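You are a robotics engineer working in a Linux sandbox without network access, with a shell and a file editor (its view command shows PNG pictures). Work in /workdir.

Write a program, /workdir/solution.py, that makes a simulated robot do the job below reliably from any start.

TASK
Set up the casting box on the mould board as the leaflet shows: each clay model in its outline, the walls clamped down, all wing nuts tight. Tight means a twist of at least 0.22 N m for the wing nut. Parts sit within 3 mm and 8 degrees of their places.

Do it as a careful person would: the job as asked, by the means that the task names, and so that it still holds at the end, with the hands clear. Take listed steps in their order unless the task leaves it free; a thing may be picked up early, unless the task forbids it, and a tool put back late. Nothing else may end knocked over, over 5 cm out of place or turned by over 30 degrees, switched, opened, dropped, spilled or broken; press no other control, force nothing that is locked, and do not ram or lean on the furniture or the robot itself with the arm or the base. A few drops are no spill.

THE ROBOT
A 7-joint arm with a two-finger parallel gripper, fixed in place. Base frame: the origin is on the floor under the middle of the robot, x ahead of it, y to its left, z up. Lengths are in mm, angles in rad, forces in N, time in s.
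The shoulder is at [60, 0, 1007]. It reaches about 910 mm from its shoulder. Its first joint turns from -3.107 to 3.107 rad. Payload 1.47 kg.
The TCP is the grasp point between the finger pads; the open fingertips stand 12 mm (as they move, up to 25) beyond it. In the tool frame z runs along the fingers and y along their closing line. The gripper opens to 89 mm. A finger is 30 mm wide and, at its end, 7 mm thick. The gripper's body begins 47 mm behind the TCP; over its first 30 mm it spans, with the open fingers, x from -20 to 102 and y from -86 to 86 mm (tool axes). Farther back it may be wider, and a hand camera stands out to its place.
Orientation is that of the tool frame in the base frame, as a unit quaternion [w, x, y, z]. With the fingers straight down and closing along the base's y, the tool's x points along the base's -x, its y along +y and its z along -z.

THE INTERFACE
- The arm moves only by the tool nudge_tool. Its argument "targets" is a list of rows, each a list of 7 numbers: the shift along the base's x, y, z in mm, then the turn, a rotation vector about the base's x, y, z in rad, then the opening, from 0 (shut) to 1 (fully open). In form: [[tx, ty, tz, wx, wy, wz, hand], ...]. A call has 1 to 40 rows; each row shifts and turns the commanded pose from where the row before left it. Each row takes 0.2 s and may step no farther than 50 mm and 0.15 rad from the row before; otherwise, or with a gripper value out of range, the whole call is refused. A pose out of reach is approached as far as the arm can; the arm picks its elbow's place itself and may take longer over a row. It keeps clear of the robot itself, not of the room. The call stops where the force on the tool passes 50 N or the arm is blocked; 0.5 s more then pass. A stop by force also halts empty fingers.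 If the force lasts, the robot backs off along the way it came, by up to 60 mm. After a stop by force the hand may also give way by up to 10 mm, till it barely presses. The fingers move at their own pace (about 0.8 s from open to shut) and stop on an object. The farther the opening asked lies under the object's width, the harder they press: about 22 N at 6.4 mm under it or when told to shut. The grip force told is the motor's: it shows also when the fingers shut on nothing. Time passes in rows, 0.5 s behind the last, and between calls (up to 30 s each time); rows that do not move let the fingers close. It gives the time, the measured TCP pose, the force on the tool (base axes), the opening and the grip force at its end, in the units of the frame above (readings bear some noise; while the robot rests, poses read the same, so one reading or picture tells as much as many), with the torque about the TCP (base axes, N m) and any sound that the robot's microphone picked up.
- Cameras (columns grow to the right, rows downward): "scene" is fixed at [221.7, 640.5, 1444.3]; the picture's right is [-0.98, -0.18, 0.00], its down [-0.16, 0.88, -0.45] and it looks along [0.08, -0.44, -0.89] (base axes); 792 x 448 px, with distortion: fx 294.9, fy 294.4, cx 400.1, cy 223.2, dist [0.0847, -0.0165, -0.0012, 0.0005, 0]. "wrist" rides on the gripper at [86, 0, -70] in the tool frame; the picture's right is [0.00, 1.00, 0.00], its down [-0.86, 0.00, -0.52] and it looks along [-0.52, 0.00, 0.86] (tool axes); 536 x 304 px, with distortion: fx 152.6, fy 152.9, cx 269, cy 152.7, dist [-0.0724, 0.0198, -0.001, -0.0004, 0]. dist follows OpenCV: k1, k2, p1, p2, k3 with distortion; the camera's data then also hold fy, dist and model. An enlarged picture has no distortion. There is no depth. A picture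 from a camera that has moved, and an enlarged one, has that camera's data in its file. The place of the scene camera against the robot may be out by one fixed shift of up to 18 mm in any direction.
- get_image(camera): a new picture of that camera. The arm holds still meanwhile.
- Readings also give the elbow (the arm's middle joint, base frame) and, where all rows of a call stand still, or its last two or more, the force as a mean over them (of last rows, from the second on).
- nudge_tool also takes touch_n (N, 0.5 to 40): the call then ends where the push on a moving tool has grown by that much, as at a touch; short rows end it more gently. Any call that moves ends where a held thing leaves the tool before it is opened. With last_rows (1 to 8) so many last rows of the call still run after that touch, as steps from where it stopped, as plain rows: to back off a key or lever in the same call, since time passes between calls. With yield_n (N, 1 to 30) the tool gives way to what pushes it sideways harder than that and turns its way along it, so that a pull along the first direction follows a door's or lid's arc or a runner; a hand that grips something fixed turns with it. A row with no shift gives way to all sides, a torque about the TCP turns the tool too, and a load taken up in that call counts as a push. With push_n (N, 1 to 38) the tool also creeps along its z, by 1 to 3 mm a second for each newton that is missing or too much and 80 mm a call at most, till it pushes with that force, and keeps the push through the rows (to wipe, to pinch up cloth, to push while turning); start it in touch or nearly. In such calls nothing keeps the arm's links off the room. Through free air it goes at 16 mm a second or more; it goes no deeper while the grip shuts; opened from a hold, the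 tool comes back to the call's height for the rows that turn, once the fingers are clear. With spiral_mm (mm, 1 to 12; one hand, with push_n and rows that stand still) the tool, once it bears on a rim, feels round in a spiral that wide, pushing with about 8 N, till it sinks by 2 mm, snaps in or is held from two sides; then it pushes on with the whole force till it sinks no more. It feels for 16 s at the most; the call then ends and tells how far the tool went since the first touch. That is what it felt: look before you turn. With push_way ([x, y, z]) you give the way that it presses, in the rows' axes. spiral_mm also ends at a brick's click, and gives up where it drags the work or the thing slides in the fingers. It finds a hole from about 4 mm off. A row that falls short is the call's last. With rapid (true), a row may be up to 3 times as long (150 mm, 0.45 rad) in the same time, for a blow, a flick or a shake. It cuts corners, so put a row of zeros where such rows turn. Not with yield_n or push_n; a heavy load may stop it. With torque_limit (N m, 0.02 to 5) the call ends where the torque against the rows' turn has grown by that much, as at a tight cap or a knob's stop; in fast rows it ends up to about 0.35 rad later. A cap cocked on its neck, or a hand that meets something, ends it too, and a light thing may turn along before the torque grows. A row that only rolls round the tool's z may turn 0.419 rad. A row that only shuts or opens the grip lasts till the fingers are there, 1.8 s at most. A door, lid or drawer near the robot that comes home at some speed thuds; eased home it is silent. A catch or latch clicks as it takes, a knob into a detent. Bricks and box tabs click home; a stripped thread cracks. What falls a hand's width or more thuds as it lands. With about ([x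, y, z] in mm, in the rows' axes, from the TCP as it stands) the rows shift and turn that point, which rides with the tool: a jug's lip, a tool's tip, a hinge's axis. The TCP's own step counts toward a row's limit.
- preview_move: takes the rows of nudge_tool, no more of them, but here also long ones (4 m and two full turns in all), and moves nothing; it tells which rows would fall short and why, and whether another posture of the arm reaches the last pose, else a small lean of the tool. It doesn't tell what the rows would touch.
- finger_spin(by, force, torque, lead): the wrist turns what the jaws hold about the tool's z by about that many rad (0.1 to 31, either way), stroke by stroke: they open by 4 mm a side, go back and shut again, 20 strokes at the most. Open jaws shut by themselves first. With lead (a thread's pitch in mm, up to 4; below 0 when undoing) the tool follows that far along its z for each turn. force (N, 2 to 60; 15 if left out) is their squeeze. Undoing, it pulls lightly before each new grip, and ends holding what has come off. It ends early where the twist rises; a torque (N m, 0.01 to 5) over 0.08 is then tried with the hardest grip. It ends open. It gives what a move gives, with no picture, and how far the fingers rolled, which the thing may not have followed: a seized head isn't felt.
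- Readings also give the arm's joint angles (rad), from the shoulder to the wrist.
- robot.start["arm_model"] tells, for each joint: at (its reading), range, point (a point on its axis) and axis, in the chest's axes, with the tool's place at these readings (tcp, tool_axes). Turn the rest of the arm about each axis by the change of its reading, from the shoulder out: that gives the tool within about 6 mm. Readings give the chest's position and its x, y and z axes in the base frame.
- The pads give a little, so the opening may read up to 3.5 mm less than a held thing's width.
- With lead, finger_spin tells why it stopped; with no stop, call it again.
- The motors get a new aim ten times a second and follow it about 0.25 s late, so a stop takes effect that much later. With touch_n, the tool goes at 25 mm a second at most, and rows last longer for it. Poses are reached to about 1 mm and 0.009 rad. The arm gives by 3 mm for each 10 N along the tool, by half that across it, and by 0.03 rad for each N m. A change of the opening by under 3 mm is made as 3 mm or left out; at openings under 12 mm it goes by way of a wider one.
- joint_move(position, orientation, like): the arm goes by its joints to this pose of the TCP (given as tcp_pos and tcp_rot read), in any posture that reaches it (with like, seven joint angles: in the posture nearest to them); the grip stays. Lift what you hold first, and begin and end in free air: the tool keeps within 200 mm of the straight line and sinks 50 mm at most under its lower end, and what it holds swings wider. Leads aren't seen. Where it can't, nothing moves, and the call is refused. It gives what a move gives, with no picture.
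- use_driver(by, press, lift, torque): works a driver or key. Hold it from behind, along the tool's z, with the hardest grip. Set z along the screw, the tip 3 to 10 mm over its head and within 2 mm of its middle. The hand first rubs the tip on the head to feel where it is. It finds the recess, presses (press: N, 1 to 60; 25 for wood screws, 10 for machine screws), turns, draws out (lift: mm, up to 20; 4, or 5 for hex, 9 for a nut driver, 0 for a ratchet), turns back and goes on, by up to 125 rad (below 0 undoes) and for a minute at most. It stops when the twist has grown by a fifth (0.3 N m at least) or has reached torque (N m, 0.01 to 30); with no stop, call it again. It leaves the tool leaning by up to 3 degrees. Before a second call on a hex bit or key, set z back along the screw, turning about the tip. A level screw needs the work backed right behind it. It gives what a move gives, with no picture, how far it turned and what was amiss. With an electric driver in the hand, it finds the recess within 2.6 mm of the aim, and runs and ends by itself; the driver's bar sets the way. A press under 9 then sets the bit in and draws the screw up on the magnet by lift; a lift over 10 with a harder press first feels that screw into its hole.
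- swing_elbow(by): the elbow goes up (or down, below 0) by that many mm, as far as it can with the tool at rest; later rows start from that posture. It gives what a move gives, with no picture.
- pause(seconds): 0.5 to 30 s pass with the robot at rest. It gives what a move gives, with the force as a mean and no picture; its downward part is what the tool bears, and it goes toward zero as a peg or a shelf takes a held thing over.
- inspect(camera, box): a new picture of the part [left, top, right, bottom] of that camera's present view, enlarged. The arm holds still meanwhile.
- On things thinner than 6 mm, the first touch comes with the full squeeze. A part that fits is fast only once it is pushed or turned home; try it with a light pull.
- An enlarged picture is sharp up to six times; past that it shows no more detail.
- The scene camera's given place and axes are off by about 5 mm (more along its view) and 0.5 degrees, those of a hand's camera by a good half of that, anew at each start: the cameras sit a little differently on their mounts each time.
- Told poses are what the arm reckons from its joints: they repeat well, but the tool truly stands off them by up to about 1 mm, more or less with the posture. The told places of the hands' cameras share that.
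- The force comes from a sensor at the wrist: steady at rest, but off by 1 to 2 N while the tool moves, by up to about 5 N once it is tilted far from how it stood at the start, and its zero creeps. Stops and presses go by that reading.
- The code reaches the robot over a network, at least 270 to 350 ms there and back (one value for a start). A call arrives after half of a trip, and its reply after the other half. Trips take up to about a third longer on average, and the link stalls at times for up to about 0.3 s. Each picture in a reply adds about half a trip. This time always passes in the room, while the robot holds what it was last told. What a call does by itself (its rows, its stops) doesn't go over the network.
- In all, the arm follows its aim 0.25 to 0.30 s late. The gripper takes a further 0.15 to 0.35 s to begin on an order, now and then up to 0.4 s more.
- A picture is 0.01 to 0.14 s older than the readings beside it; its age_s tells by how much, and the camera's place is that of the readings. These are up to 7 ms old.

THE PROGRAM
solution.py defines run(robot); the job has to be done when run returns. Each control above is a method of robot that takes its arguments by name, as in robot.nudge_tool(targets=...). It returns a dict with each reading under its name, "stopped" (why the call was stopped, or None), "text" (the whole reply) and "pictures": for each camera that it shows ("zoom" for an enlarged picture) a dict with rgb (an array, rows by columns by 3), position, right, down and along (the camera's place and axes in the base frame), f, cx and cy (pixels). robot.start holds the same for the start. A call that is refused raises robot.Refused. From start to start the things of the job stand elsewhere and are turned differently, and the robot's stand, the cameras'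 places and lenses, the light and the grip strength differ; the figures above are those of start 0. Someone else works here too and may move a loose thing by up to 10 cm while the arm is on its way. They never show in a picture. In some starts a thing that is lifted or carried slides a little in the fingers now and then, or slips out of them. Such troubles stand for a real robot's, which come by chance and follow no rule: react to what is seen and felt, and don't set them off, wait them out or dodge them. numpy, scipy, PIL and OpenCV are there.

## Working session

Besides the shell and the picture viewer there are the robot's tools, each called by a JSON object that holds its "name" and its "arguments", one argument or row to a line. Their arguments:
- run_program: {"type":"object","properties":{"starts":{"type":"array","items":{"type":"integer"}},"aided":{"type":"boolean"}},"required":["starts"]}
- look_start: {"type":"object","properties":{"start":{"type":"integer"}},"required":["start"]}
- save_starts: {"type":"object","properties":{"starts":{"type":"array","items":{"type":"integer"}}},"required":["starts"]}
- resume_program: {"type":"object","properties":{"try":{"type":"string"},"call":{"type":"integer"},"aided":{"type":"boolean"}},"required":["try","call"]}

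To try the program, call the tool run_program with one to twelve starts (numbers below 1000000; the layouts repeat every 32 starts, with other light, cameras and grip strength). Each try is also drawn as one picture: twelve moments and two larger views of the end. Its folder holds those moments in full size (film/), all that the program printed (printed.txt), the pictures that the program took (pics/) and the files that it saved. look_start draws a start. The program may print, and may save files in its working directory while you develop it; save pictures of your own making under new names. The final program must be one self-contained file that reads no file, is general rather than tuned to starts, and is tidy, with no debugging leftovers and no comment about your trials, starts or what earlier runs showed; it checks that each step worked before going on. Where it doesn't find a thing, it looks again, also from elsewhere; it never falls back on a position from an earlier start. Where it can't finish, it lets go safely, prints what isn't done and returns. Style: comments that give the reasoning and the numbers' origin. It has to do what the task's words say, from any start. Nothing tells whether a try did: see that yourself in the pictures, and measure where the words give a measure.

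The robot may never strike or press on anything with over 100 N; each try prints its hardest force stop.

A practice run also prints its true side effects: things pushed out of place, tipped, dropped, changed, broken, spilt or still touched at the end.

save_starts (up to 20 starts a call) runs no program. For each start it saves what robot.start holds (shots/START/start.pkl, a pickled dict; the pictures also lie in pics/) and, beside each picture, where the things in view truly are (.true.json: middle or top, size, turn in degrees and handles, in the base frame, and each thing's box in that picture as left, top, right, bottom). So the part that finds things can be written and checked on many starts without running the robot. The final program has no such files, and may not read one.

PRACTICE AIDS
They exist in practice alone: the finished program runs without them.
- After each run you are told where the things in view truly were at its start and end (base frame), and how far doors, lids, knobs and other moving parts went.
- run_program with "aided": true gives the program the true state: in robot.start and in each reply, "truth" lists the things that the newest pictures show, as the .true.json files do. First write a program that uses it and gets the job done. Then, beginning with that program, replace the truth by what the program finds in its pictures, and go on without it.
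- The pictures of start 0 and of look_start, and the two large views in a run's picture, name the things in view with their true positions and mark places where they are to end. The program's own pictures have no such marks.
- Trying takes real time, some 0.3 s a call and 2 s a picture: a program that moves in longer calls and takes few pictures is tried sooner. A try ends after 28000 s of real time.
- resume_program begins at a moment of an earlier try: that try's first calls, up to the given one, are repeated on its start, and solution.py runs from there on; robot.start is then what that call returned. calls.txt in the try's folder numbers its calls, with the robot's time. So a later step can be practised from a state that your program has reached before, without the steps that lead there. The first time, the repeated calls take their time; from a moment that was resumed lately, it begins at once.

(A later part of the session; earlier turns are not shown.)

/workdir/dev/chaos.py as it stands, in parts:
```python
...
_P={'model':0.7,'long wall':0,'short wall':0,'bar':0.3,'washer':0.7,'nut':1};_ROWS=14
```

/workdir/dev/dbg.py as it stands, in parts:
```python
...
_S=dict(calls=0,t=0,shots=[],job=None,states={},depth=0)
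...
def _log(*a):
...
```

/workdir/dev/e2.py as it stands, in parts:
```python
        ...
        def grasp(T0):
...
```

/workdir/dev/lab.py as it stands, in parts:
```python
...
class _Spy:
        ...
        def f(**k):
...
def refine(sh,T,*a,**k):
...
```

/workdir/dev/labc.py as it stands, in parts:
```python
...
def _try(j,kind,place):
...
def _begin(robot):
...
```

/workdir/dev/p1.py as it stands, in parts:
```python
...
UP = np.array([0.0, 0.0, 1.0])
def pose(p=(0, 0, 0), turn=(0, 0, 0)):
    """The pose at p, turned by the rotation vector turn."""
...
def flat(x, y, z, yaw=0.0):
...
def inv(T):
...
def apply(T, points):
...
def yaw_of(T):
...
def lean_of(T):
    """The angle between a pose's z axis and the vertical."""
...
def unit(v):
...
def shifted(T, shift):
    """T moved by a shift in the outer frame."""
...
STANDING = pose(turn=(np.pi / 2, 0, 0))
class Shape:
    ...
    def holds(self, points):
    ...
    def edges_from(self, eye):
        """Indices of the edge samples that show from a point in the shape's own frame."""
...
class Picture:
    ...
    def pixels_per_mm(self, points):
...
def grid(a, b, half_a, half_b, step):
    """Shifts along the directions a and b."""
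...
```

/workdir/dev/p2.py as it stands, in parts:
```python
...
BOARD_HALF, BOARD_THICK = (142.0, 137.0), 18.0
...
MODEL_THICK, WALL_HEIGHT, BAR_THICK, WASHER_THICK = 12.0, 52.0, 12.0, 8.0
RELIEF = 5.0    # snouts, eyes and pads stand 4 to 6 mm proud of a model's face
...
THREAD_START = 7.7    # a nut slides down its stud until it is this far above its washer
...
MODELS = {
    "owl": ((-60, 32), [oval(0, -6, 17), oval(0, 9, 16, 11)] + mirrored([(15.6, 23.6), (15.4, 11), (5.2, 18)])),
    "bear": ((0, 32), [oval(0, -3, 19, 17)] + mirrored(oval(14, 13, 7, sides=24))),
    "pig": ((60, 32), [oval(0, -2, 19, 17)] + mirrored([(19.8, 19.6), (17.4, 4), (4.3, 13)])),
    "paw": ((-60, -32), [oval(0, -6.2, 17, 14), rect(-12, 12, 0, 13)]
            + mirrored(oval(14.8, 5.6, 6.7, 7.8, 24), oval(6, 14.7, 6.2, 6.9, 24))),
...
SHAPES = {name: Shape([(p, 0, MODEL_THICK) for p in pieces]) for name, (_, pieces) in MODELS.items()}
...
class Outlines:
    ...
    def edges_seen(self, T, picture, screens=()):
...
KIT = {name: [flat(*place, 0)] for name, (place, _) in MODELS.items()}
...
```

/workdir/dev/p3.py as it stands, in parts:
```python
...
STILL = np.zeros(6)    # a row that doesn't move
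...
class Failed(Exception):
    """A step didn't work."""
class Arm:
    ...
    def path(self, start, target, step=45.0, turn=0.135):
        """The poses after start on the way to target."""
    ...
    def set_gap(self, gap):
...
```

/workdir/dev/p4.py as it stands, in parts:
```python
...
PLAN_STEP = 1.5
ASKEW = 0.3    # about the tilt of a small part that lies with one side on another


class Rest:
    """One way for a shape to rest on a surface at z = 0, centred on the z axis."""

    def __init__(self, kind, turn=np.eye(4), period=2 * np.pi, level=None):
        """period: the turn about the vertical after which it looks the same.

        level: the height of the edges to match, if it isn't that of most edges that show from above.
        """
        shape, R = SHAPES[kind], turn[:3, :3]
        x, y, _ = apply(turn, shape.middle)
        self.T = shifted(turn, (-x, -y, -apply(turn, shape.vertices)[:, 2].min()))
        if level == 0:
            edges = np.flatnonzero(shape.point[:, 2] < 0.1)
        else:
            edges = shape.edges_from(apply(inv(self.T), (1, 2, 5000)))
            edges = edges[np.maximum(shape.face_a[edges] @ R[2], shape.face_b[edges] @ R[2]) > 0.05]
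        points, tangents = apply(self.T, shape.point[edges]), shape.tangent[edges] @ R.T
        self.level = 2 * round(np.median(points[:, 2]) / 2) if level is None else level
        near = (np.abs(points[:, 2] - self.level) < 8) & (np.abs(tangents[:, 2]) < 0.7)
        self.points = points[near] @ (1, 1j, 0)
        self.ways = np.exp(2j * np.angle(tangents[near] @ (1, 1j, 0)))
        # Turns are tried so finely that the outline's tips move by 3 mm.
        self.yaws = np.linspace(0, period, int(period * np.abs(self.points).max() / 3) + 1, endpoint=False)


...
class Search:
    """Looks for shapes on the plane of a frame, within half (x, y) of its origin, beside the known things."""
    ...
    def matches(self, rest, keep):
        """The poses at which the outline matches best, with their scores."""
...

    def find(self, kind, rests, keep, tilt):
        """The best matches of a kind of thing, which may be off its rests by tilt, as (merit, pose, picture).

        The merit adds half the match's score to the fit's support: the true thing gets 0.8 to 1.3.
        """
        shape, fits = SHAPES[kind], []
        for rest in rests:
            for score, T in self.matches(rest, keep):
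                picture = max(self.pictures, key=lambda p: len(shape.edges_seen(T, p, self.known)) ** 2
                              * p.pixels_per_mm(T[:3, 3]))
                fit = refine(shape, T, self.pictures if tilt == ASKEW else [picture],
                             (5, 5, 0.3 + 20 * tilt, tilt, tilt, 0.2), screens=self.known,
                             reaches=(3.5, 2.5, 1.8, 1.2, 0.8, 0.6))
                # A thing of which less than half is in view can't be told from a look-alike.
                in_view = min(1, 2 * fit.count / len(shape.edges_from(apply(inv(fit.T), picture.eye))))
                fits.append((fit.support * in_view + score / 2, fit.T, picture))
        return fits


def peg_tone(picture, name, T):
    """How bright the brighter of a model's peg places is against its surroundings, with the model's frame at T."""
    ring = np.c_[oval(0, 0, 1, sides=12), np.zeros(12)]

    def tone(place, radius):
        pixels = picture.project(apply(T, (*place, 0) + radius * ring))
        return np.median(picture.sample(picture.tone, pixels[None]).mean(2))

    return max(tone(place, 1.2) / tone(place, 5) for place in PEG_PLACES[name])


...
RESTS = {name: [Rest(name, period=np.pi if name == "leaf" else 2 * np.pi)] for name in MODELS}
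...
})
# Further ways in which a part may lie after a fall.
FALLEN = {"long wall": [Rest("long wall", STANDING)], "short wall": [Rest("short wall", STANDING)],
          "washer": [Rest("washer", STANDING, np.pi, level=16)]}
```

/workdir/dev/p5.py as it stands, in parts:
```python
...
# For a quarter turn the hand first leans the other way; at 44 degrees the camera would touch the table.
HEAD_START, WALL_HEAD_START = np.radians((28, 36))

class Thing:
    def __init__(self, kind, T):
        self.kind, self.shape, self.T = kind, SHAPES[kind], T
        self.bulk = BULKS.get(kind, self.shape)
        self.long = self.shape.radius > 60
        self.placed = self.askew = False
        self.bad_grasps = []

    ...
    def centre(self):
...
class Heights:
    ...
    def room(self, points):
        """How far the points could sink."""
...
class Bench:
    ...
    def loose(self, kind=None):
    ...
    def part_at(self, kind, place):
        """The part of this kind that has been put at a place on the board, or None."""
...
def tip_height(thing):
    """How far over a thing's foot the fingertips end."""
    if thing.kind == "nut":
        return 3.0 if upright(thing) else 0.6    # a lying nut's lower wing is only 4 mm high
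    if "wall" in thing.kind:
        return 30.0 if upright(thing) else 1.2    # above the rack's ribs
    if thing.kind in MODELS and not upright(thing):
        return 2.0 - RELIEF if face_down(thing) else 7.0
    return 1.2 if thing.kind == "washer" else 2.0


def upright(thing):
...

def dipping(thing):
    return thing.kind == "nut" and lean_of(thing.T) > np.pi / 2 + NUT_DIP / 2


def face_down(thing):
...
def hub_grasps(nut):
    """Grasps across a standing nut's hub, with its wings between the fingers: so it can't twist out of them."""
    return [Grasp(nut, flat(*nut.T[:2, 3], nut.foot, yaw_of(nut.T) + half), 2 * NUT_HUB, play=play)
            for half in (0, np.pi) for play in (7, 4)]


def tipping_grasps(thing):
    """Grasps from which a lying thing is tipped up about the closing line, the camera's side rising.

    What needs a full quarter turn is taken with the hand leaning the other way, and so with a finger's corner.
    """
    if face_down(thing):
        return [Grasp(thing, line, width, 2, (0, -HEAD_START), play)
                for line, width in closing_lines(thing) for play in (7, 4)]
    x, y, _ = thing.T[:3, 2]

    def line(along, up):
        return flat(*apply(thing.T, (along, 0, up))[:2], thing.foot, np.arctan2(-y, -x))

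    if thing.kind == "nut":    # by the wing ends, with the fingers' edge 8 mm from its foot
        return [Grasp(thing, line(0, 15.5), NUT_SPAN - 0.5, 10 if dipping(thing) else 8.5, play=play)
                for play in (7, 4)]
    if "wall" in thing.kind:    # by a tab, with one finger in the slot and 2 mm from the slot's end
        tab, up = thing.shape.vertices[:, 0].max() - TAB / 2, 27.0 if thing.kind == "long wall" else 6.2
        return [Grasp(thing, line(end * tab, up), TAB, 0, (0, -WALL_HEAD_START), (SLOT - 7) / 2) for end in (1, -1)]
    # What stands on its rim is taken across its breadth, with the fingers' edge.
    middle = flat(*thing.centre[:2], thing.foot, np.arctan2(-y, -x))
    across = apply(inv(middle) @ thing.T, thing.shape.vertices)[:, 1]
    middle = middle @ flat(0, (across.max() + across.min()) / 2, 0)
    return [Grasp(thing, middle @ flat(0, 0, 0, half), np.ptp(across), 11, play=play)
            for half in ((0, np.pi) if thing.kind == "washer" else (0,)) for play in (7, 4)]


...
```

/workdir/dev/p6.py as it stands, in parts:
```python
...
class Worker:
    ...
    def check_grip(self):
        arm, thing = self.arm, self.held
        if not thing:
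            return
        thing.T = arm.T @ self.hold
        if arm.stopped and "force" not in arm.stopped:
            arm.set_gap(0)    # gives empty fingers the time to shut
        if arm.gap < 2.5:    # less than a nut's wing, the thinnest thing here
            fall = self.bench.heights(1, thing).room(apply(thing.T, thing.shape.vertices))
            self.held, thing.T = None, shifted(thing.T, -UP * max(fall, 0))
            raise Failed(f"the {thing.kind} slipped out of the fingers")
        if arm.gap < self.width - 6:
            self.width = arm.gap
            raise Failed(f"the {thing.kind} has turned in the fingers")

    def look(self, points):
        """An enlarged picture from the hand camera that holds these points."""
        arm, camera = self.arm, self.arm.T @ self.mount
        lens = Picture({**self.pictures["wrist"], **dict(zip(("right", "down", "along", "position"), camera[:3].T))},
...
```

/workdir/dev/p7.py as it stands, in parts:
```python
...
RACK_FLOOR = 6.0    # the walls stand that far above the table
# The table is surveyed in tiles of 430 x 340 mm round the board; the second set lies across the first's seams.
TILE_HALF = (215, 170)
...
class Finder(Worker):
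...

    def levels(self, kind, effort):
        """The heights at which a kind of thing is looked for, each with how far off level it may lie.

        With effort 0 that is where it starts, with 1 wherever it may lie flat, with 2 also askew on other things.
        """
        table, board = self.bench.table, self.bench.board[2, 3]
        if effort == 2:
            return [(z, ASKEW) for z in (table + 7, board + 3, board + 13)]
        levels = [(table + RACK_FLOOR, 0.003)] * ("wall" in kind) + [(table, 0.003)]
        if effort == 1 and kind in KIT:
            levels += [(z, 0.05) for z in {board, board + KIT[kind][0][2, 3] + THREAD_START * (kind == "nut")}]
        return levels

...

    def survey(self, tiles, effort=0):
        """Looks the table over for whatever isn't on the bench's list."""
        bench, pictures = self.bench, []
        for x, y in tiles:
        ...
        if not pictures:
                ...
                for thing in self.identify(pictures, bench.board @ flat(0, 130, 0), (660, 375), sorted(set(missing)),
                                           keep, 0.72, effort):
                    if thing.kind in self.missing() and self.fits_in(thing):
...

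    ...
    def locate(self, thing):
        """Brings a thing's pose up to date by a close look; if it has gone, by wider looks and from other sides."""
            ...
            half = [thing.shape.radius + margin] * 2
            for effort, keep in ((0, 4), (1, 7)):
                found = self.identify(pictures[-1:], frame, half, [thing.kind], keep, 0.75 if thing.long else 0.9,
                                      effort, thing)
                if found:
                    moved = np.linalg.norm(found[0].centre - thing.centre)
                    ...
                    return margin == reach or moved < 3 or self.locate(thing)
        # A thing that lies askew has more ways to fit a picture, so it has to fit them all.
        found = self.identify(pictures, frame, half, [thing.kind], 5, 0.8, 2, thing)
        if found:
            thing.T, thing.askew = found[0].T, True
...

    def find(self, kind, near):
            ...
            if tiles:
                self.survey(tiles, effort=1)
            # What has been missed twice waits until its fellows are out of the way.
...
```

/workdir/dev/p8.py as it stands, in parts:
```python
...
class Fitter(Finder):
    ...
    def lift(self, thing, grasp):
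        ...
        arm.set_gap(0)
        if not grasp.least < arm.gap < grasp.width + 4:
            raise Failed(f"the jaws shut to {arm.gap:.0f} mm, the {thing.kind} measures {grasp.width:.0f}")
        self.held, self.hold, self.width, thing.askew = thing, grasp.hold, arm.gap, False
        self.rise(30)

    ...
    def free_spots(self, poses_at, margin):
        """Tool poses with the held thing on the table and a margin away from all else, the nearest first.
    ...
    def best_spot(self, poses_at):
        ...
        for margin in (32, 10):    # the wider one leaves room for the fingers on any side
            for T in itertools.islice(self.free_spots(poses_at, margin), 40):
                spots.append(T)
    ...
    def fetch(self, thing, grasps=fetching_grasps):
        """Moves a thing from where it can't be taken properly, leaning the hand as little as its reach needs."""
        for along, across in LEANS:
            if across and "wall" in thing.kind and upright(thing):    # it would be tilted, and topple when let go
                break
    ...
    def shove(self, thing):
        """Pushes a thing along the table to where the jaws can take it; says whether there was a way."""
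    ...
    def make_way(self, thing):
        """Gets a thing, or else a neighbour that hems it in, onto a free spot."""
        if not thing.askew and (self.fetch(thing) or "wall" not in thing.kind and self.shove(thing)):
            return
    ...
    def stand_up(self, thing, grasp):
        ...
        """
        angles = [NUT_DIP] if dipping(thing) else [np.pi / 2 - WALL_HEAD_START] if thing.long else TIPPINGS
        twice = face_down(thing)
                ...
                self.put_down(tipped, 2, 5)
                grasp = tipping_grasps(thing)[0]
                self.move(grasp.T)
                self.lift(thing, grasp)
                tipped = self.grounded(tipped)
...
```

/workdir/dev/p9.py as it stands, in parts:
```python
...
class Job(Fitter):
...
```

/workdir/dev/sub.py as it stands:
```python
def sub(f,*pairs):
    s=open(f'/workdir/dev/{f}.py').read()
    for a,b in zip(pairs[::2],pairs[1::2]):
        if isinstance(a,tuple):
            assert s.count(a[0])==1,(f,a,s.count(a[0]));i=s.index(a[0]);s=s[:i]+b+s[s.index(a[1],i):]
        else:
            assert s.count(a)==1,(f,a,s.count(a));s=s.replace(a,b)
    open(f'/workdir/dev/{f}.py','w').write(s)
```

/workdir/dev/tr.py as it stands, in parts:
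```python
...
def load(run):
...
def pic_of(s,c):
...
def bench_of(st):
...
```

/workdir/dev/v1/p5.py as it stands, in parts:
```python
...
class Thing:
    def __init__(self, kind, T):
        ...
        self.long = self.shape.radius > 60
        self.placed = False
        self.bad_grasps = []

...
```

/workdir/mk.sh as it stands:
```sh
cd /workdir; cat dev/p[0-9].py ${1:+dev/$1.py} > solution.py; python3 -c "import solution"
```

```bash
cd /workdir && cat > /tmp/e.py <<'E'
import sys; sys.path.insert(0,'dev')
from sub import sub
sub('p4',
'''    def __init__(self, kind, turn=np.eye(4), period=2 * np.pi, level=None):
        """period: the turn about the vertical after which it looks the same.

        level: the height of the edges to match, if it isn't that of most edges that show from above.
        """
        shape, R = SHAPES[kind], turn[:3, :3]
        x, y, _ = apply(turn, shape.middle)
        self.T = shifted(turn, (-x, -y, -apply(turn, shape.vertices)[:, 2].min()))
''','''    def __init__(self, kind, turn=np.eye(4), period=2 * np.pi, level=None, prop=0.0):
        """period: the turn about the vertical after which it looks the same.

        level: the height of the edges to match, if it isn't that of most edges that show from above.
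        prop: the height of a bump that it rocks on.
        """
        shape, R = SHAPES[kind], turn[:3, :3]
        x, y, _ = apply(turn, shape.middle)
        self.T = shifted(turn, (-x, -y, prop - apply(turn, shape.vertices)[:, 2].min()))
        self.tilt = 0.003 + prop / shape.radius / 2
''',
('''    def find(self, kind, rests''','''def peg_tone'''),
'''    def find(self, kind, rests, keep, askew):
        """The best matches of a kind of thing, as (merit, fitted pose, the picture that shows it best).

        The merit adds half the match's score to the fit's support: the true thing gets 0.8 to 1.3.
        A thing that may lie askew has more ways to fit a picture, so it has to fit them all.
        """
        shape, fits = SHAPES[kind], []
        for rest in rests:
            tilt = 0.3 if askew else rest.tilt
            for score, T in self.matches(rest, keep):
                picture = max(self.pictures, key=lambda p: len(shape.edges_seen(T, p, self.known)) ** 2
                              * p.pixels_per_mm(T[:3, 3]))
                fit = refine(shape, T, self.pictures if askew else [picture], (5, 5, 0.3 + 20 * tilt, tilt, tilt, 0.2),
                             screens=self.known, reaches=(3.5, 2.5, 1.8, 1.2, 0.8, 0.6))
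                if not askew:
                    place = fit.T @ inv(rest.T)
                    fit.T = flat(*place[:2, 3], self.frame[2, 3], yaw_of(place)) @ rest.T
                # A thing of which less than half is in view can't be told from a look-alike.
                in_view = min(1, 2 * fit.count / len(shape.edges_from(apply(inv(fit.T), picture.eye))))
                fits.append((fit.support * in_view + score / 2, fit.T, picture))
        return fits


''',
('''# Further ways in which''','''"washer": [Rest("washer", STANDING, np.pi, level=16)]}'''),'''

def rim_rests(name):
    """The ways for a model to stand on its rim: where its weight is lowest. Mirror images look alike."""
    shape, rolls = SHAPES[name], np.radians(np.arange(-4, 185, 4))
    inside = grid((1, 0, 0), (0, 1, 0), 25, 25, 1) + UP
    outline = shape.vertices - inside[shape.holds(inside)].mean(0)
    turns = [pose(turn=(0, roll, 0)) @ STANDING for roll in rolls]
    heights = ndimage.gaussian_filter1d([-apply(turn, outline)[:, 2].min() for turn in turns[1:-1]], 1, mode="mirror")
    lowest = heights <= ndimage.minimum_filter1d(heights, 9, mode="mirror")
    return [Rest(name, turns[i + 1]) for i in np.flatnonzero(lowest)]


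# Further ways in which a part may lie after a fall.
OVERTURNED = pose((0, 0, MODEL_THICK), (0, np.pi, 0))
FALLEN = {name: [Rest(name, OVERTURNED, prop=RELIEF)] + rim_rests(name) for name in MODELS}
FALLEN.update({kind: [Rest(kind, flat(0, 0, 0, yaw) @ STANDING, np.pi) for yaw in (0, np.pi)]
               for kind in ("long wall", "short wall")})
FALLEN[''',
'''"washer": [Rest("washer", STANDING, np.pi, level=16)]}''','''"washer"] = [Rest("washer", STANDING, np.pi, level=16)]''')
sub('p4','''    shape, rolls = SHAPES[name], np.radians(np.arange(-4, 185, 4))
    inside = grid((1, 0, 0), (0, 1, 0), 25, 25, 1) + UP
    outline = shape.vertices - inside[shape.holds(inside)].mean(0)
    turns = [pose(turn=(0, roll, 0)) @ STANDING for roll in rolls]
    heights = ndimage.gaussian_filter1d([-apply(turn, outline)[:, 2].min() for turn in turns[1:-1]], 1, mode="mirror")
    lowest = heights <= ndimage.minimum_filter1d(heights, 9, mode="mirror")
    return [Rest(name, turns[i + 1]) for i in np.flatnonzero(lowest)]
''','''    shape, cells = SHAPES[name], grid((1, 0, 0), (0, 1, 0), 25, 25, 1) + UP
    corners = shape.vertices - cells[shape.holds(cells)].mean(0)
    turns = [pose(turn=(0, roll, 0)) @ STANDING for roll in np.radians(range(0, 181, 2))]
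    heights = np.array([-apply(turn, corners)[:, 2].min() for turn in turns])
    return [Rest(name, turns[i]) for i in np.flatnonzero(heights <= ndimage.minimum_filter1d(heights, 21))]
''')
sub('p7',
('''    def levels(self''','''    def survey('''),
'''    def levels(self, kind, where):
        """The heights at which a kind of thing is looked for."""
        table, board = self.bench.table, self.bench.board[2, 3]
        if where == ASKEW:
            return [table + 7, board + 3, board + 13]
        levels = [table + RACK_FLOOR] * ("wall" in kind) + [table]
        if where == ANY_LEVEL and kind in KIT:
            levels += {board, board + KIT[kind][0][2, 3] + THREAD_START * (kind == "nut")}
        return levels

    def identify(self, pictures, frame, half, kinds, keep, least, where, without=None):
        """Things of these kinds that the pictures show beside the known ones, the clearest first."""
        bench, heights, found = self.bench, self.bench.heights(1, without), []
        for level in self.levels(kinds[0], where):
            search = Search(pictures, shifted(frame, UP * (level - frame[2, 3])), half, bench.screens(without))
            for kind in kinds:
                rests = RESTS[kind] + FALLEN.get(kind, []) * (where != AS_LAID_OUT)
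                for merit, T, picture in search.find(kind, rests, keep, where == ASKEW):
                    thing = Thing(kind, T, where == ASKEW)
                    on_board = (np.abs(apply(inv(bench.board), thing.centre)[:2]) < BOARD_HALF).all()
                    buried = on_board and (thing.centre[2] if thing.askew else level + 8) < bench.board[2, 3]
                    racked = "wall" in kind and upright(thing)
                    floating = heights.room(apply(T, thing.shape.point)) > RELIEF + 0.5 + 2 * (racked or thing.askew)
                    # The tub's outline is so plain that a part of it is enough.
                    if merit > (0.6 if kind == "tub" else least) and not buried and not floating:
                        if kind not in MODELS or self.is_model(thing, picture):
                            found.append((merit, thing))
        return [thing for _, thing in sorted(found, key=lambda f: -f[0])]

    def is_model(self, model, picture):
        """Whether a match is no empty outline, which shows its pegs, and is the right way up: a back shows holes.

        Pegs and holes are darker than their surroundings by a tenth or more.
        """
        sight = unit(model.centre - picture.eye)
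        for name in MODELS:
            place = self.bench.board @ KIT[name][0] @ flat(0, 0, 4)
            if (np.linalg.norm(np.cross(sight, place[:3, 3] - picture.eye)) < 8
                    and peg_tone(picture, name, place) < 0.94):
                return False
        if upright(model):
            return peg_tone(picture, model.kind, model.T @ OVERTURNED) > 0.9
        return not face_down(model) or peg_tone(picture, model.kind, model.T) < 0.9

''',
'''tiles, effort=0):''','''tiles, where=AS_LAID_OUT):''','''keep, 0.72, effort):''','''keep, 0.72, where):''',
'''self.survey(tiles, effort=1)''','''self.survey(tiles, ANY_LEVEL)''',
'''            for effort, keep in ((0, 4), (1, 7)):
                found = self.identify(pictures[-1:], frame, half, [thing.kind], keep, 0.75 if thing.long else 0.9,
                                      effort, thing)
''','''            for where, keep in ((ON_TABLE, 4), (ANY_LEVEL, 7)):
                found = self.identify(pictures[-1:], frame, half, [thing.kind], keep, 0.75 if thing.long else 0.9,
                                      where, thing)
''',
'''        # A thing that lies askew has more ways to fit a picture, so it has to fit them all.
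        found = self.identify(pictures, frame, half, [thing.kind], 5, 0.8, 2, thing)
''','''        found = self.identify(pictures, frame, half, [thing.kind], 5, 0.8, ASKEW, thing)
''',
'''# The table is surveyed in tiles''','''# How a thing may lie, from how the kit is laid out to partly on other things.
AS_LAID_OUT, ON_TABLE, ANY_LEVEL, ASKEW = range(4)
# The table is surveyed in tiles''')
sub('p4','''ASKEW = 0.3    # about the tilt of a small part that lies with one side on another
''','')
sub('p5','''    def __init__(self, kind, T):
        self.kind, self.shape, self.T = kind, SHAPES[kind], T
''','''    def __init__(self, kind, T, askew=False):
        self.kind, self.shape, self.T, self.askew = kind, SHAPES[kind], T, askew
''','''        self.placed = self.askew = False
''','''        self.placed = False
''',
'''np.radians((28, 36))''','''np.radians((28, 40))''',
'''30.0 if upright(thing) else 1.2    # above''','''30.0 if upright(thing) else 2.4    # above''',
'''27.0 if thing.kind == "long wall" else 6.2''','''27.0 if thing.kind == "long wall" else 9.6''',
'''            for half in ((0, np.pi) if thing.kind == "washer" else (0,)) for play in (7, 4)]''','''            for half in (0, np.pi) for play in (7, 4)]''')
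sub('p8','''[np.pi / 2 - WALL_HEAD_START] if thing.long''','''[np.radians(87) - WALL_HEAD_START] if thing.long''',
'''        if not grasp.least < arm.gap < grasp.width + 4:
            raise Failed(f"the jaws shut to {arm.gap:.0f} mm, the {thing.kind} measures {grasp.width:.0f}")
        self.held, self.hold, self.width, thing.askew = thing, grasp.hold, arm.gap, False
''','''        self.width = arm.gap
        if not grasp.least < self.width < grasp.width + 4:
            arm.set_gap(grasp.gap)
            raise Failed(f"the jaws shut to {self.width:.0f} mm, the {thing.kind} measures {grasp.width:.0f}")
        self.held, self.hold, thing.askew = thing, grasp.hold, False
''',
'''                grasp = tipping_grasps(thing)[0]
''','''                grasp = tipping_grasps(thing)[0]
                grasp.least = MODEL_THICK    # it may have rolled a little
''',
'''self.free_spots(poses_at, margin), 40)''','''self.free_spots(poses_at, margin), 40 if upright(thing) else 300)''',
'''        if not thing.askew and (self.fetch(thing) or "wall" not in thing.kind and self.shove(thing)):''',
'''        if not thing.askew and (self.fetch(thing) or not on_edge(thing) and self.shove(thing)):''',
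'''            if across and "wall" in thing.kind and upright(thing):    # it would''','''            if across and on_edge(thing):    # it would''')
sub('p5','''def dipping(thing):''','''def on_edge(thing):
    return "wall" in thing.kind and upright(thing)


def dipping(thing):''')
sub('p7','''                    racked = "wall" in kind and upright(thing)
                    floating = heights.room(apply(T, thing.shape.point)) > RELIEF + 0.5 + 2 * (racked or thing.askew)
''','''                    prop = RACK_FLOOR if on_edge(thing) or thing.askew else RELIEF
                    floating = heights.room(apply(T, thing.shape.point)) > prop + 0.5
''')
E
python3 /tmp/e.py; cat > dev/t_loc.py <<'E'
"""python3 dev/t_loc.py RUN... : replays the recorded locates; prints those that disagree with the truth"""
from tr import *
NAME={'long wall':'long mould','short wall':'short mould'}
class Out(Exception): pass
class RJ(Job):
    def __init__(s,st,shots):
        s.bench=bench_of(st);s.c=st['c'];s.shots=shots;s.n=0
        class A:
            def polar(a,T): return np.zeros(6)
        s.arm=A()
    def go_to_view(s,*a,**k): pass
    def look(s,p):
        if s.n>=len(s.shots): raise Out
        s.n+=1;return pic_of(s.shots[s.n-1],s.c)
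_find=Search.find;M=[]
def _f(s,*a,**k):
    r=_find(s,*a,**k);M.extend((round(float(x[0]),2),round(apply(x[1],SHAPES[a[0]].middle)[2]),round(np.degrees(lean_of(x[1])))) for x in r);return r
Search.find=_f
def cases(run):
    tr=load(run);L=tr['locates']
    for i,(call,idx,st) in enumerate(L):
        nxt=L[i+1][0] if i+1<len(L) else 1e9
        shots=[];last=call
        for s in tr['shots']:
            if call<s['call']<=nxt and not s['kind'] and s['call']-last<=4 and len(shots)<4: shots.append(s);last=s['call']
        if shots: yield call,idx,st,shots
if __name__=='__main__':
  for run in sys.argv[1:]:
    n=0;t0=time.time()
    for call,idx,st,shots in cases(run):
        j=RJ(st,shots);t=j.bench.things[idx];M.clear();T0=t.T.copy();n+=1
        try: r=j.locate(t)
        except Out: r='out' if np.allclose(T0,t.T) else 'wide'
        tru=[x for s in shots for x in (s.get('truth') or []) if NAME.get(t.kind,t.kind) in x['name']]
        x=min(tru,key=lambda x:np.linalg.norm(t.centre-x['centre'])) if tru else None
        lean=np.degrees(lean_of(t.T));d=np.linalg.norm(t.centre-x['centre']) if x else 0
        dt=abs(lean-x['tilt']) if x else 0
        if t.kind in('washer','bar'): dt=min(dt,abs(180-lean-x['tilt'])) if x else 0
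        if r in(False,'out') or d>4.5 or dt>12 or t.askew: print(run,call,t.kind,r,'ASKEW'*t.askew,j.n,len(shots),t.centre.round(),round(lean),x and (x['centre'],x['tilt']),sorted(set(M))[::-1][:3])
    print(run,n,'%.0fs'%(time.time()-t0))
E
python3 -c "
import sys;sys.path.insert(0,'dev')
from all import *
print({k:[(round(np.degrees(np.arctan2(r.T[0,1],r.T[2,1]))),r.level,len(r.points)) for r in v[1:]] for k,v in FALLEN.items() if k in MODELS})"
(python3 dev/t_loc.py 028_start40 028_start41 > /tmp/a.txt 2>&1 &); python3 dev/t_loc.py 028_start42 028_start43; sleep 5; cat /tmp/a.txt
```

```text
Traceback (most recent call last):
  File "/workdir/dev/t_loc.py", line 2, in <module>
    from tr import *
  File "/workdir/dev/tr.py", line 1, in <module>
    from all import *
  File "/workdir/dev/all.py", line 3, in <module>
    for _f in sorted(glob.glob(_here+'/p[0-9].py')): exec(compile(open(_f).read(),_f,'exec'))
                                                     ~~~~^^^^^^^^^^^^^^^^^^^^^^^^^^^^^^^^^^^^
  File "/workdir/dev/p4.py", line 237, in <module>
    FALLEN = {name: [Rest(name, OVERTURNED, prop=RELIEF)] + rim_rests(name) for name in MODELS}
                                                            ~~~~~~~~~^^^^^^
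  File "/workdir/dev/p4.py", line 232, in rim_rests
    return [Rest(name, turns[i]) for i in np.flatnonzero(heights <= ndimage.minimum_filter1d(heights, 21))]
            ~~~~^^^^^^^^^^^^^^^^
  File "/workdir/dev/p4.py", line 112, in __init__
    self.yaws = np.linspace(0, period, int(period * np.abs(self.points).max() / 3) + 1, endpoint=False)
                                                    ~~~~~~~~~~~~~~~~~~~~~~~^^
ValueError: zero-size array to reduction operation maximum which has no identityTraceback (most recent call last):
  File "<string>", line 3, in <module>
    from all import *
  File "/workdir/dev/all.py", line 3, in <module>
    for _f in sorted(glob.glob(_here+'/p[0-9].py')): exec(compile(open(_f).read(),_f,'exec'))
                                                     ~~~~^^^^^^^^^^^^^^^^^^^^^^^^^^^^^^^^^^^^
  File "/workdir/dev/p4.py", line 237, in <module>
    FALLEN = {name: [Rest(name, OVERTURNED, prop=RELIEF)] + rim_rests(name) for name in MODELS}
                                                            ~~~~~~~~~^^^^^^
  File "/workdir/dev/p4.py", line 232, in rim_rests
    return [Rest(name, turns[i]) for i in np.flatnonzero(heights <= ndimage.minimum_filter1d(heights, 21))]
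            ~~~~^^^^^^^^^^^^^^^^
  File "/workdir/dev/p4.py", line 112, in __init__
    self.yaws = np.linspace(0, period, int(period * np.abs(self.points).max() / 3) + 1, endpoint=False)
                                                    ~~~~~~~~~~~~~~~~~~~~~~~^^
    return umr_maximum(a, axis, None, out, keepdims, initial, where)
ValueError: zero-size array to reduction operation maximum which has no identity
Traceback (most recent call last):
  File "/workdir/dev/t_loc.py", line 2, in <module>
    from tr import *
  File "/workdir/dev/tr.py", line 1, in <module>
    from all import *
  File "/workdir/dev/all.py", line 3, in <module>
    for _f in sorted(glob.glob(_here+'/p[0-9].py')): exec(compile(open(_f).read(),_f,'exec'))
                                                     ~~~~^^^^^^^^^^^^^^^^^^^^^^^^^^^^^^^^^^^^
  File "/workdir/dev/p4.py", line 237, in <module>
    FALLEN = {name: [Rest(name, OVERTURNED, prop=RELIEF)] + rim_rests(name) for name in MODELS}
                                                            ~~~~~~~~~^^^^^^
  File "/workdir/dev/p4.py", line 232, in rim_rests
    return [Rest(name, turns[i]) for i in np.flatnonzero(heights <= ndimage.minimum_filter1d(heights, 21))]
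            ~~~~^^^^^^^^^^^^^^^^
  File "/workdir/dev/p4.py", line 112, in __init__
    self.yaws = np.linspace(0, period, int(period * np.abs(self.points).max() / 3) + 1, endpoint=False)
                                                    ~~~~~~~~~~~~~~~~~~~~~~~^^
ValueError: zero-size array to reduction operation maximum which has no identity
```

```bash
cd /workdir && cat > /tmp/e.py <<'E'
import sys; sys.path.insert(0,'dev')
from sub import sub
sub('p4',('''

def rim_rests''','''# Further ways'''),'',''' + rim_rests(name) for''',''' for''')
E
python3 /tmp/e.py; tail -12 dev/p4.py
(python3 dev/t_loc.py 028_start40 028_start41 > /tmp/a.txt 2>&1 &); python3 dev/t_loc.py 028_start42 028_start43; sleep 5; cat /tmp/a.txt
```

```text
    "nut": [Rest("nut", pose(turn=(0, roll, 0)) @ STANDING) for roll in (0.257, -0.257)]
           + [Rest("nut", period=np.pi, level=16),    # midway between the tops of hub and wings
              Rest("nut", pose(turn=(NUT_DIP, 0, 0)) @ STANDING)],
    "leaflet": [Rest("leaflet", flat(0, 0, 0, yaw), np.pi, level=0) for yaw in (0, np.pi)],
    "tub": [Rest("tub", period=0, level=0)],
})
# Further ways in which a part may lie after a fall.
OVERTURNED = pose((0, 0, MODEL_THICK), (0, np.pi, 0))
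FALLEN = {name: [Rest(name, OVERTURNED, prop=RELIEF)] for name in MODELS}
FALLEN.update({kind: [Rest(kind, flat(0, 0, 0, yaw) @ STANDING, np.pi) for yaw in (0, np.pi)]
               for kind in ("long wall", "short wall")})
FALLEN["washer"] = [Rest("washer", STANDING, np.pi, level=16)]
028_start42 96 pig False  4 4 [ 530. -432.  768.] 90 ([578.0, -384.0, 759.0], 90) [(0.79, 769, 180), (0.76, 764, 0), (0.75, 769, 180)]
028_start42 40 27s
028_start43 35 18s
```

```bash
cd /workdir && sleep 10; cat /tmp/a.txt; cat > /tmp/q.py <<'E'
import sys;sys.path.insert(0,'dev')
from t_loc import *
import all as A
P=[];_pt=A.peg_tone
def pt(p,n,T):
    r=_pt(p,n,T);P.append(round(float(r),2));return r
A.peg_tone=pt
up=[];dn=[]
for run in ['028_start%d'%i for i in (40,41,42,43)]:
    for call,idx,st,shots in cases(run):
        j=RJ(st,shots);t=j.bench.things[idx];M.clear();P.clear()
        if t.kind not in MODELS: continue
        try: r=j.locate(t)
        except Out: r='o'
        if P and r: (dn if face_down(t) else up).append((t.kind,min(P),max(P),max(M)[0]))
print(sorted(up,key=lambda u:u[1])[:8]);print(dn)
E
python3 /tmp/q.py
```

```text
028_start40 97 bear False  4 4 [586. 189. 761.] 90 ([546.0, 216.0, 760.0], 90) [(0.84, 769, 180), (0.82, 764, 0), (0.81, 769, 180)]
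028_start40 44 31s
028_start41 32 20s
[('pig', 0.94, 1.0, 1.34), ('leaf', 0.96, 1.02, 1.28), ('heart', 0.97, 1.02, 1.29), ('heart', 0.97, 1.0, 1.34), ('leaf', 0.97, 1.0, 1.32), ('leaf', 0.98, 0.99, 1.32), ('heart', 0.98, 1.0, 1.29), ('leaf', 0.98, 1.03, 1.32)]
[('paw', 0.52, 0.52, 1.28), ('paw', 0.47, 0.47, 1.16), ('paw', 0.48, 0.48, 1.31), ('paw', 0.48, 0.48, 1.23), ('paw', 0.86, 0.86, 1.15), ('paw', 0.51, 0.51, 1.3), ('paw', 0.39, 0.39, 1.26), ('paw', 0.37, 0.39, 1.28), ('paw', 0.53, 0.53, 1.31), ('paw', 0.57, 0.57, 1.28), ('paw', 0.51, 0.51, 1.27), ('paw', 0.76, 0.76, 1.23), ('paw', 0.49, 0.49, 1.3), ('leaf', 0.58, 0.64, 1.31), ('bear', 0.82, 0.83, 1.19), ('bear', 0.4, 0.4, 1.3), ('bear', 0.51, 0.51, 1.31), ('bear', 0.42, 0.42, 1.32), ('bear', 0.39, 0.39, 1.33), ('bear', 0.45, 0.45, 1.32), ('bear', 0.38, 0.38, 1.3), ('paw', 0.43, 0.43, 1.29), ('paw', 0.42, 0.42, 1.31), ('paw', 0.43, 0.44, 1.3)]
```

```bash
cd /workdir && sed -i 's/OVERTURNED) > 0.9$/OVERTURNED) > 0.88/; s/model.kind, model.T) < 0.9$/model.kind, model.T) < 0.88/' dev/p7.py && cat > dev/chaos_part.py <<'E'
_C=dict(armed=None,done=[])
_travel0=Job.travel
def _travel(s,T):
    if s.held and np.linalg.norm(T[:2,3]-s.arm.T[:2,3])>60:
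        if sum(t is s.held for t in _C['done'])<_MAX and _S['rng'].random()<_P.get(s.held.kind,_P['model']): _C['armed']=s;_C['done'].append(s.held)
    try: return _travel0(s,T)
    finally: _C['armed']=None
Job.travel=_travel
_rows0=Arm.rows
def _rows(a,steps,gaps=None,**o):
    j=_C['armed']
    if j is None or gaps: return _rows0(a,steps,gaps,**o)
    _C['armed']=None
    k=int(_S['rng'].integers(0,max(1,len(steps)-3)))
    steps=steps[:k+4]; g=a.gap+14
    _rows0(a,steps,[0]*k+[g]*(len(steps)-k))
    _rows0(a,[STILL]*2,[0]*2)
    a.stopped='the held thing left the tool'; a.aim=a.T
    _log('CHAOS drop',j.held.kind,'row',k,'at',apply(inv(j.bench.board),a.T[:3,3]))
Arm.rows=_rows
def _run(robot):
    j=_begin(robot);ok=True
    for kind in KIT:
        if kind==_STOP or kind=='bar' and not ok: return
        for place in KIT[kind]:
            if not _try(j,kind,place) and kind not in MODELS:
                ok=False
                if kind in('washer','nut') and j.bench.loose(kind): _try(j,kind,place)
            if not j.bench.loose(kind): break
        if kind=='washer': KIT['nut']=[p for p in KIT['nut'] if j.bench.part_at('washer',p)]
E
cat dev/dbg.py dev/labc.py dev/chaos_part.py > dev/chaos.py; echo "_P={'model':0.6,'long wall':0.7,'short wall':0.7,'bar':0.8,'washer':0,'nut':0};_MAX=1;_STOP='washer'" >> dev/chaos.py; sh mk.sh chaos
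```

```text
(no output)
```

{"name": "run_program", "arguments": {
  "starts": [44,45,46,47],
  "aided": true
}}

```text
start 44: the program ran to its end; ended at 1127 s after 486 calls; force stops 0; side effects: none; picture: runs/029_start44/film.png
truly, at the start (base frame, mm): owl model middle [422.0, -397.0, 749.0], turned -69.0 degrees; bear model middle [542.0, -192.0, 749.0], turned 72.0 degrees; pig model middle [572.0, -447.0, 748.0], turned -53.0 degrees; paw model middle [437.0, -144.0, 748.0], turned -34.0 degrees; heart model middle [662.0, -271.0, 748.0], turned 18.0 degrees; leaf model middle [800.0, -251.0, 748.0], turned 151.0 degrees; long mould wall middle [472.0, 387.0, 772.0], turned -82.0 degrees; short mould wall middle [381.0, 375.0, 772.0], turned -82.0 degrees; clamp bar middle [612.0, 397.0, 746.0], turned -94.0 degrees; long mould wall middle [518.0, 393.0, 772.0], turned -82.0 degrees; short mould wall middle [427.0, 381.0, 772.0], turned -82.0 degrees; clamp bar middle [668.0, 459.0, 746.0], turned -88.0 degrees; thick washer middle [711.0, 177.0, 744.0], turned 96.0 degrees; thick washer middle [432.0, -75.0, 744.0], turned -6.0 degrees; thick washer middle [377.0, -250.0, 744.0], turned -92.0 degrees; thick washer middle [723.0, -54.0, 744.0], turned 120.0 degrees
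truly, at the end (base frame, mm): owl model middle [572.0, 160.0, 767.0], turned -90.0 degrees; bear model middle [573.0, 100.0, 767.0], turned -90.0 degrees; pig model middle [573.0, 40.0, 766.0], turned -90.0 degrees; paw model middle [509.0, 160.0, 766.0], turned -90.0 degrees; heart model middle [507.0, 100.0, 766.0], turned -89.0 degrees; leaf model middle [509.0, 40.0, 766.0], turned 90.0 degrees; long mould wall middle [468.0, 101.0, 778.0], turned -90.0 degrees; short mould wall middle [541.0, 200.0, 778.0], turned 180.0 degrees; clamp bar middle [540.0, 0.0, 810.0], turned 180.0 degrees; long mould wall middle [612.0, 100.0, 778.0], turned -90.0 degrees; short mould wall middle [540.0, 0.0, 778.0], turned 0.0 degrees; clamp bar middle [540.0, 200.0, 810.0], turned -180.0 degrees; thick washer middle [711.0, 177.0, 744.0], turned 96.0 degrees; thick washer middle [432.0, -75.0, 744.0], turned -6.0 degrees; thick washer middle [377.0, -250.0, 744.0], turned -92.0 degrees; thick washer middle [723.0, -54.0, 744.0], turned 120.0 degrees

start 45: the program ran to its end; ended at 1651 s after 670 calls; force stops 0; side effects: none; picture: runs/029_start45/film.png
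truly, at the start (base frame, mm): owl model middle [648.0, 170.0, 749.0], turned 21.0 degrees; bear model middle [662.0, -5.0, 749.0], turned -27.0 degrees; pig model middle [513.0, -6.0, 748.0], turned 115.0 degrees; paw model middle [547.0, 53.0, 748.0], turned 42.0 degrees; heart model middle [497.0, 202.0, 748.0], turned -53.0 degrees; leaf model middle [426.0, 72.0, 748.0], turned 4.0 degrees; long mould wall middle [47.0, 566.0, 772.0], turned -56.0 degrees; short mould wall middle [-30.0, 514.0, 772.0], turned -56.0 degrees; clamp bar middle [141.0, 675.0, 746.0], turned -37.0 degrees; long mould wall middle [85.0, 591.0, 772.0], turned -56.0 degrees; short mould wall middle [8.0, 540.0, 772.0], turned -56.0 degrees; clamp bar middle [300.0, 652.0, 746.0], turned -49.0 degrees; thick washer middle [590.0, -18.0, 744.0], turned 171.0 degrees; thick washer middle [621.0, 265.0, 744.0], turned -167.0 degrees; thick washer middle [777.0, 239.0, 744.0], turned 180.0 degrees; thick washer middle [586.0, 311.0, 744.0], turned 73.0 degrees
truly, at the end (base frame, mm): owl model middle [291.0, 448.0, 767.0], turned -45.0 degrees; bear model middle [334.0, 404.0, 767.0], turned -45.0 degrees; pig model middle [376.0, 363.0, 766.0], turned -45.0 degrees; paw model middle [388.0, 323.0, 766.0], turned -17.0 degrees; heart model middle [288.0, 358.0, 766.0], turned -46.0 degrees; leaf model middle [331.0, 318.0, 766.0], turned -46.0 degrees; long mould wall middle [681.0, 227.0, 766.0], turned -117.0 degrees; short mould wall middle [432.0, 274.0, 758.0], turned -162.0 degrees; clamp bar middle [141.0, 675.0, 746.0], turned -37.0 degrees; long mould wall middle [301.0, 516.0, 771.0], turned -51.0 degrees; short mould wall middle [448.0, 224.0, 754.0], turned -163.0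 degrees; clamp bar middle [292.0, 645.0, 746.0], turned -49.0 degrees; thick washer middle [589.0, -32.0, 744.0], turned -157.0 degrees; thick washer middle [621.0, 265.0, 744.0], turned -167.0 degrees; thick washer middle [777.0, 239.0, 744.0], turned 180.0 degrees; thick washer middle [584.0, 312.0, 744.0], turned 74.0 degrees
LOST paw no paw is to be found
LOST long wall the jaws shut to 24 mm, the long wall measures 52
LOST long wall too many steps
LOST short wall a finger met something on the way down to the short wall
LOST short wall too many steps

start 46: the program ran to its end; ended at 827 s after 345 calls; force stops 0; side effects: none; picture: runs/029_start46/film.png
truly, at the start (base frame, mm): owl model middle [472.0, 108.0, 749.0], turned 15.0 degrees; bear model middle [647.0, 85.0, 749.0], turned 45.0 degrees; pig model middle [333.0, 171.0, 748.0], turned -20.0 degrees; paw model middle [843.0, 257.0, 748.0], turned 45.0 degrees; heart model middle [837.0, 150.0, 748.0], turned -89.0 degrees; leaf model middle [570.0, 54.0, 748.0], turned 53.0 degrees; long mould wall middle [130.0, 581.0, 772.0], turned -12.0 degrees; short mould wall middle [110.0, 491.0, 772.0], turned -12.0 degrees; clamp bar middle [413.0, 674.0, 746.0], turned 143.0 degrees; long mould wall middle [139.0, 626.0, 772.0], turned -12.0 degrees; short mould wall middle [120.0, 536.0, 772.0], turned -12.0 degrees; clamp bar middle [286.0, 670.0, 746.0], turned -57.0 degrees; thick washer middle [532.0, 482.0, 744.0], turned -49.0 degrees; thick washer middle [675.0, 393.0, 744.0], turned 121.0 degrees; thick washer middle [600.0, 155.0, 744.0], turned -104.0 degrees; thick washer middle [494.0, 170.0, 744.0], turned -129.0 degrees
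truly, at the end (base frame, mm): owl model middle [398.0, 412.0, 767.0], turned -45.0 degrees; bear model middle [440.0, 369.0, 767.0], turned -45.0 degrees; pig model middle [483.0, 327.0, 766.0], turned -45.0 degrees; paw model middle [352.0, 367.0, 766.0], turned -45.0 degrees; heart model middle [393.0, 324.0, 766.0], turned -45.0 degrees; leaf model middle [437.0, 282.0, 766.0], turned 135.0 degrees; long mould wall middle [469.0, 397.0, 778.0], turned 135.0 degrees; short mould wall middle [488.0, 275.0, 778.0], turned -135.0 degrees; clamp bar middle [413.0, 674.0, 746.0], turned 143.0 degrees; long mould wall middle [367.0, 295.0, 778.0], turned 135.0 degrees; short mould wall middle [754.0, 192.0, 744.0], turned -81.0 degrees; clamp bar middle [286.0, 670.0, 746.0], turned -57.0 degrees; thick washer middle [532.0, 482.0, 744.0], turned -49.0 degrees; thick washer middle [675.0, 393.0, 744.0], turned 121.0 degrees; thick washer middle [600.0, 155.0, 744.0], turned -104.0 degrees; thick washer middle [494.0, 170.0, 744.0], turned -129.0 degrees
LOST short wall too many steps

start 47: the program ran to its end; ended at 1096 s after 484 calls; force stops 0; side effects: none; picture: runs/029_start47/film.png
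truly, at the start (base frame, mm): owl model middle [408.0, -590.0, 749.0], turned -36.0 degrees; bear model middle [392.0, -481.0, 749.0], turned 112.0 degrees; pig model middle [563.0, -358.0, 748.0], turned -166.0 degrees; paw model middle [248.0, -248.0, 748.0], turned -141.0 degrees; heart model middle [321.0, -340.0, 748.0], turned -2.0 degrees; leaf model middle [636.0, -339.0, 748.0], turned -119.0 degrees; long mould wall middle [405.0, 237.0, 772.0], turned -83.0 degrees; short mould wall middle [314.0, 225.0, 772.0], turned -83.0 degrees; clamp bar middle [521.0, 211.0, 746.0], turned -84.0 degrees; long mould wall middle [451.0, 242.0, 772.0], turned -83.0 degrees; short mould wall middle [360.0, 231.0, 772.0], turned -83.0 degrees; clamp bar middle [693.0, 260.0, 746.0], turned -141.0 degrees; thick washer middle [499.0, -480.0, 744.0], turned 103.0 degrees; thick washer middle [356.0, -291.0, 744.0], turned -5.0 degrees; thick washer middle [641.0, -190.0, 744.0], turned 73.0 degrees; thick washer middle [540.0, -558.0, 744.0], turned -173.0 degrees
truly, at the end (base frame, mm): owl model middle [473.0, -40.0, 767.0], turned -90.0 degrees; bear model middle [472.0, -100.0, 767.0], turned -90.0 degrees; pig model middle [472.0, -160.0, 766.0], turned -90.0 degrees; paw model middle [409.0, -40.0, 766.0], turned -90.0 degrees; heart model middle [407.0, -99.0, 766.0], turned -90.0 degrees; leaf model middle [408.0, -160.0, 766.0], turned -89.0 degrees; long mould wall middle [361.0, -100.0, 778.0], turned 90.0 degrees; short mould wall middle [463.0, -128.0, 799.0], turned -161.0 degrees; clamp bar middle [521.0, 211.0, 746.0], turned -84.0 degrees; long mould wall middle [512.0, -100.0, 778.0], turned -90.0 degrees; short mould wall middle [447.0, -63.0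, 790.0], turned -115.0 degrees; clamp bar middle [693.0, 260.0, 746.0], turned -141.0 degrees; thick washer middle [499.0, -480.0, 744.0], turned 103.0 degrees; thick washer middle [356.0, -291.0, 744.0], turned -5.0 degrees; thick washer middle [641.0, -190.0, 744.0], turned 73.0 degrees; thick washer middle [540.0, -558.0, 744.0], turned -173.0 degrees
LOST short wall the short wall can't be taken where it lies
LOST short wall the jaws shut to 0 mm, the short wall measures 9
```

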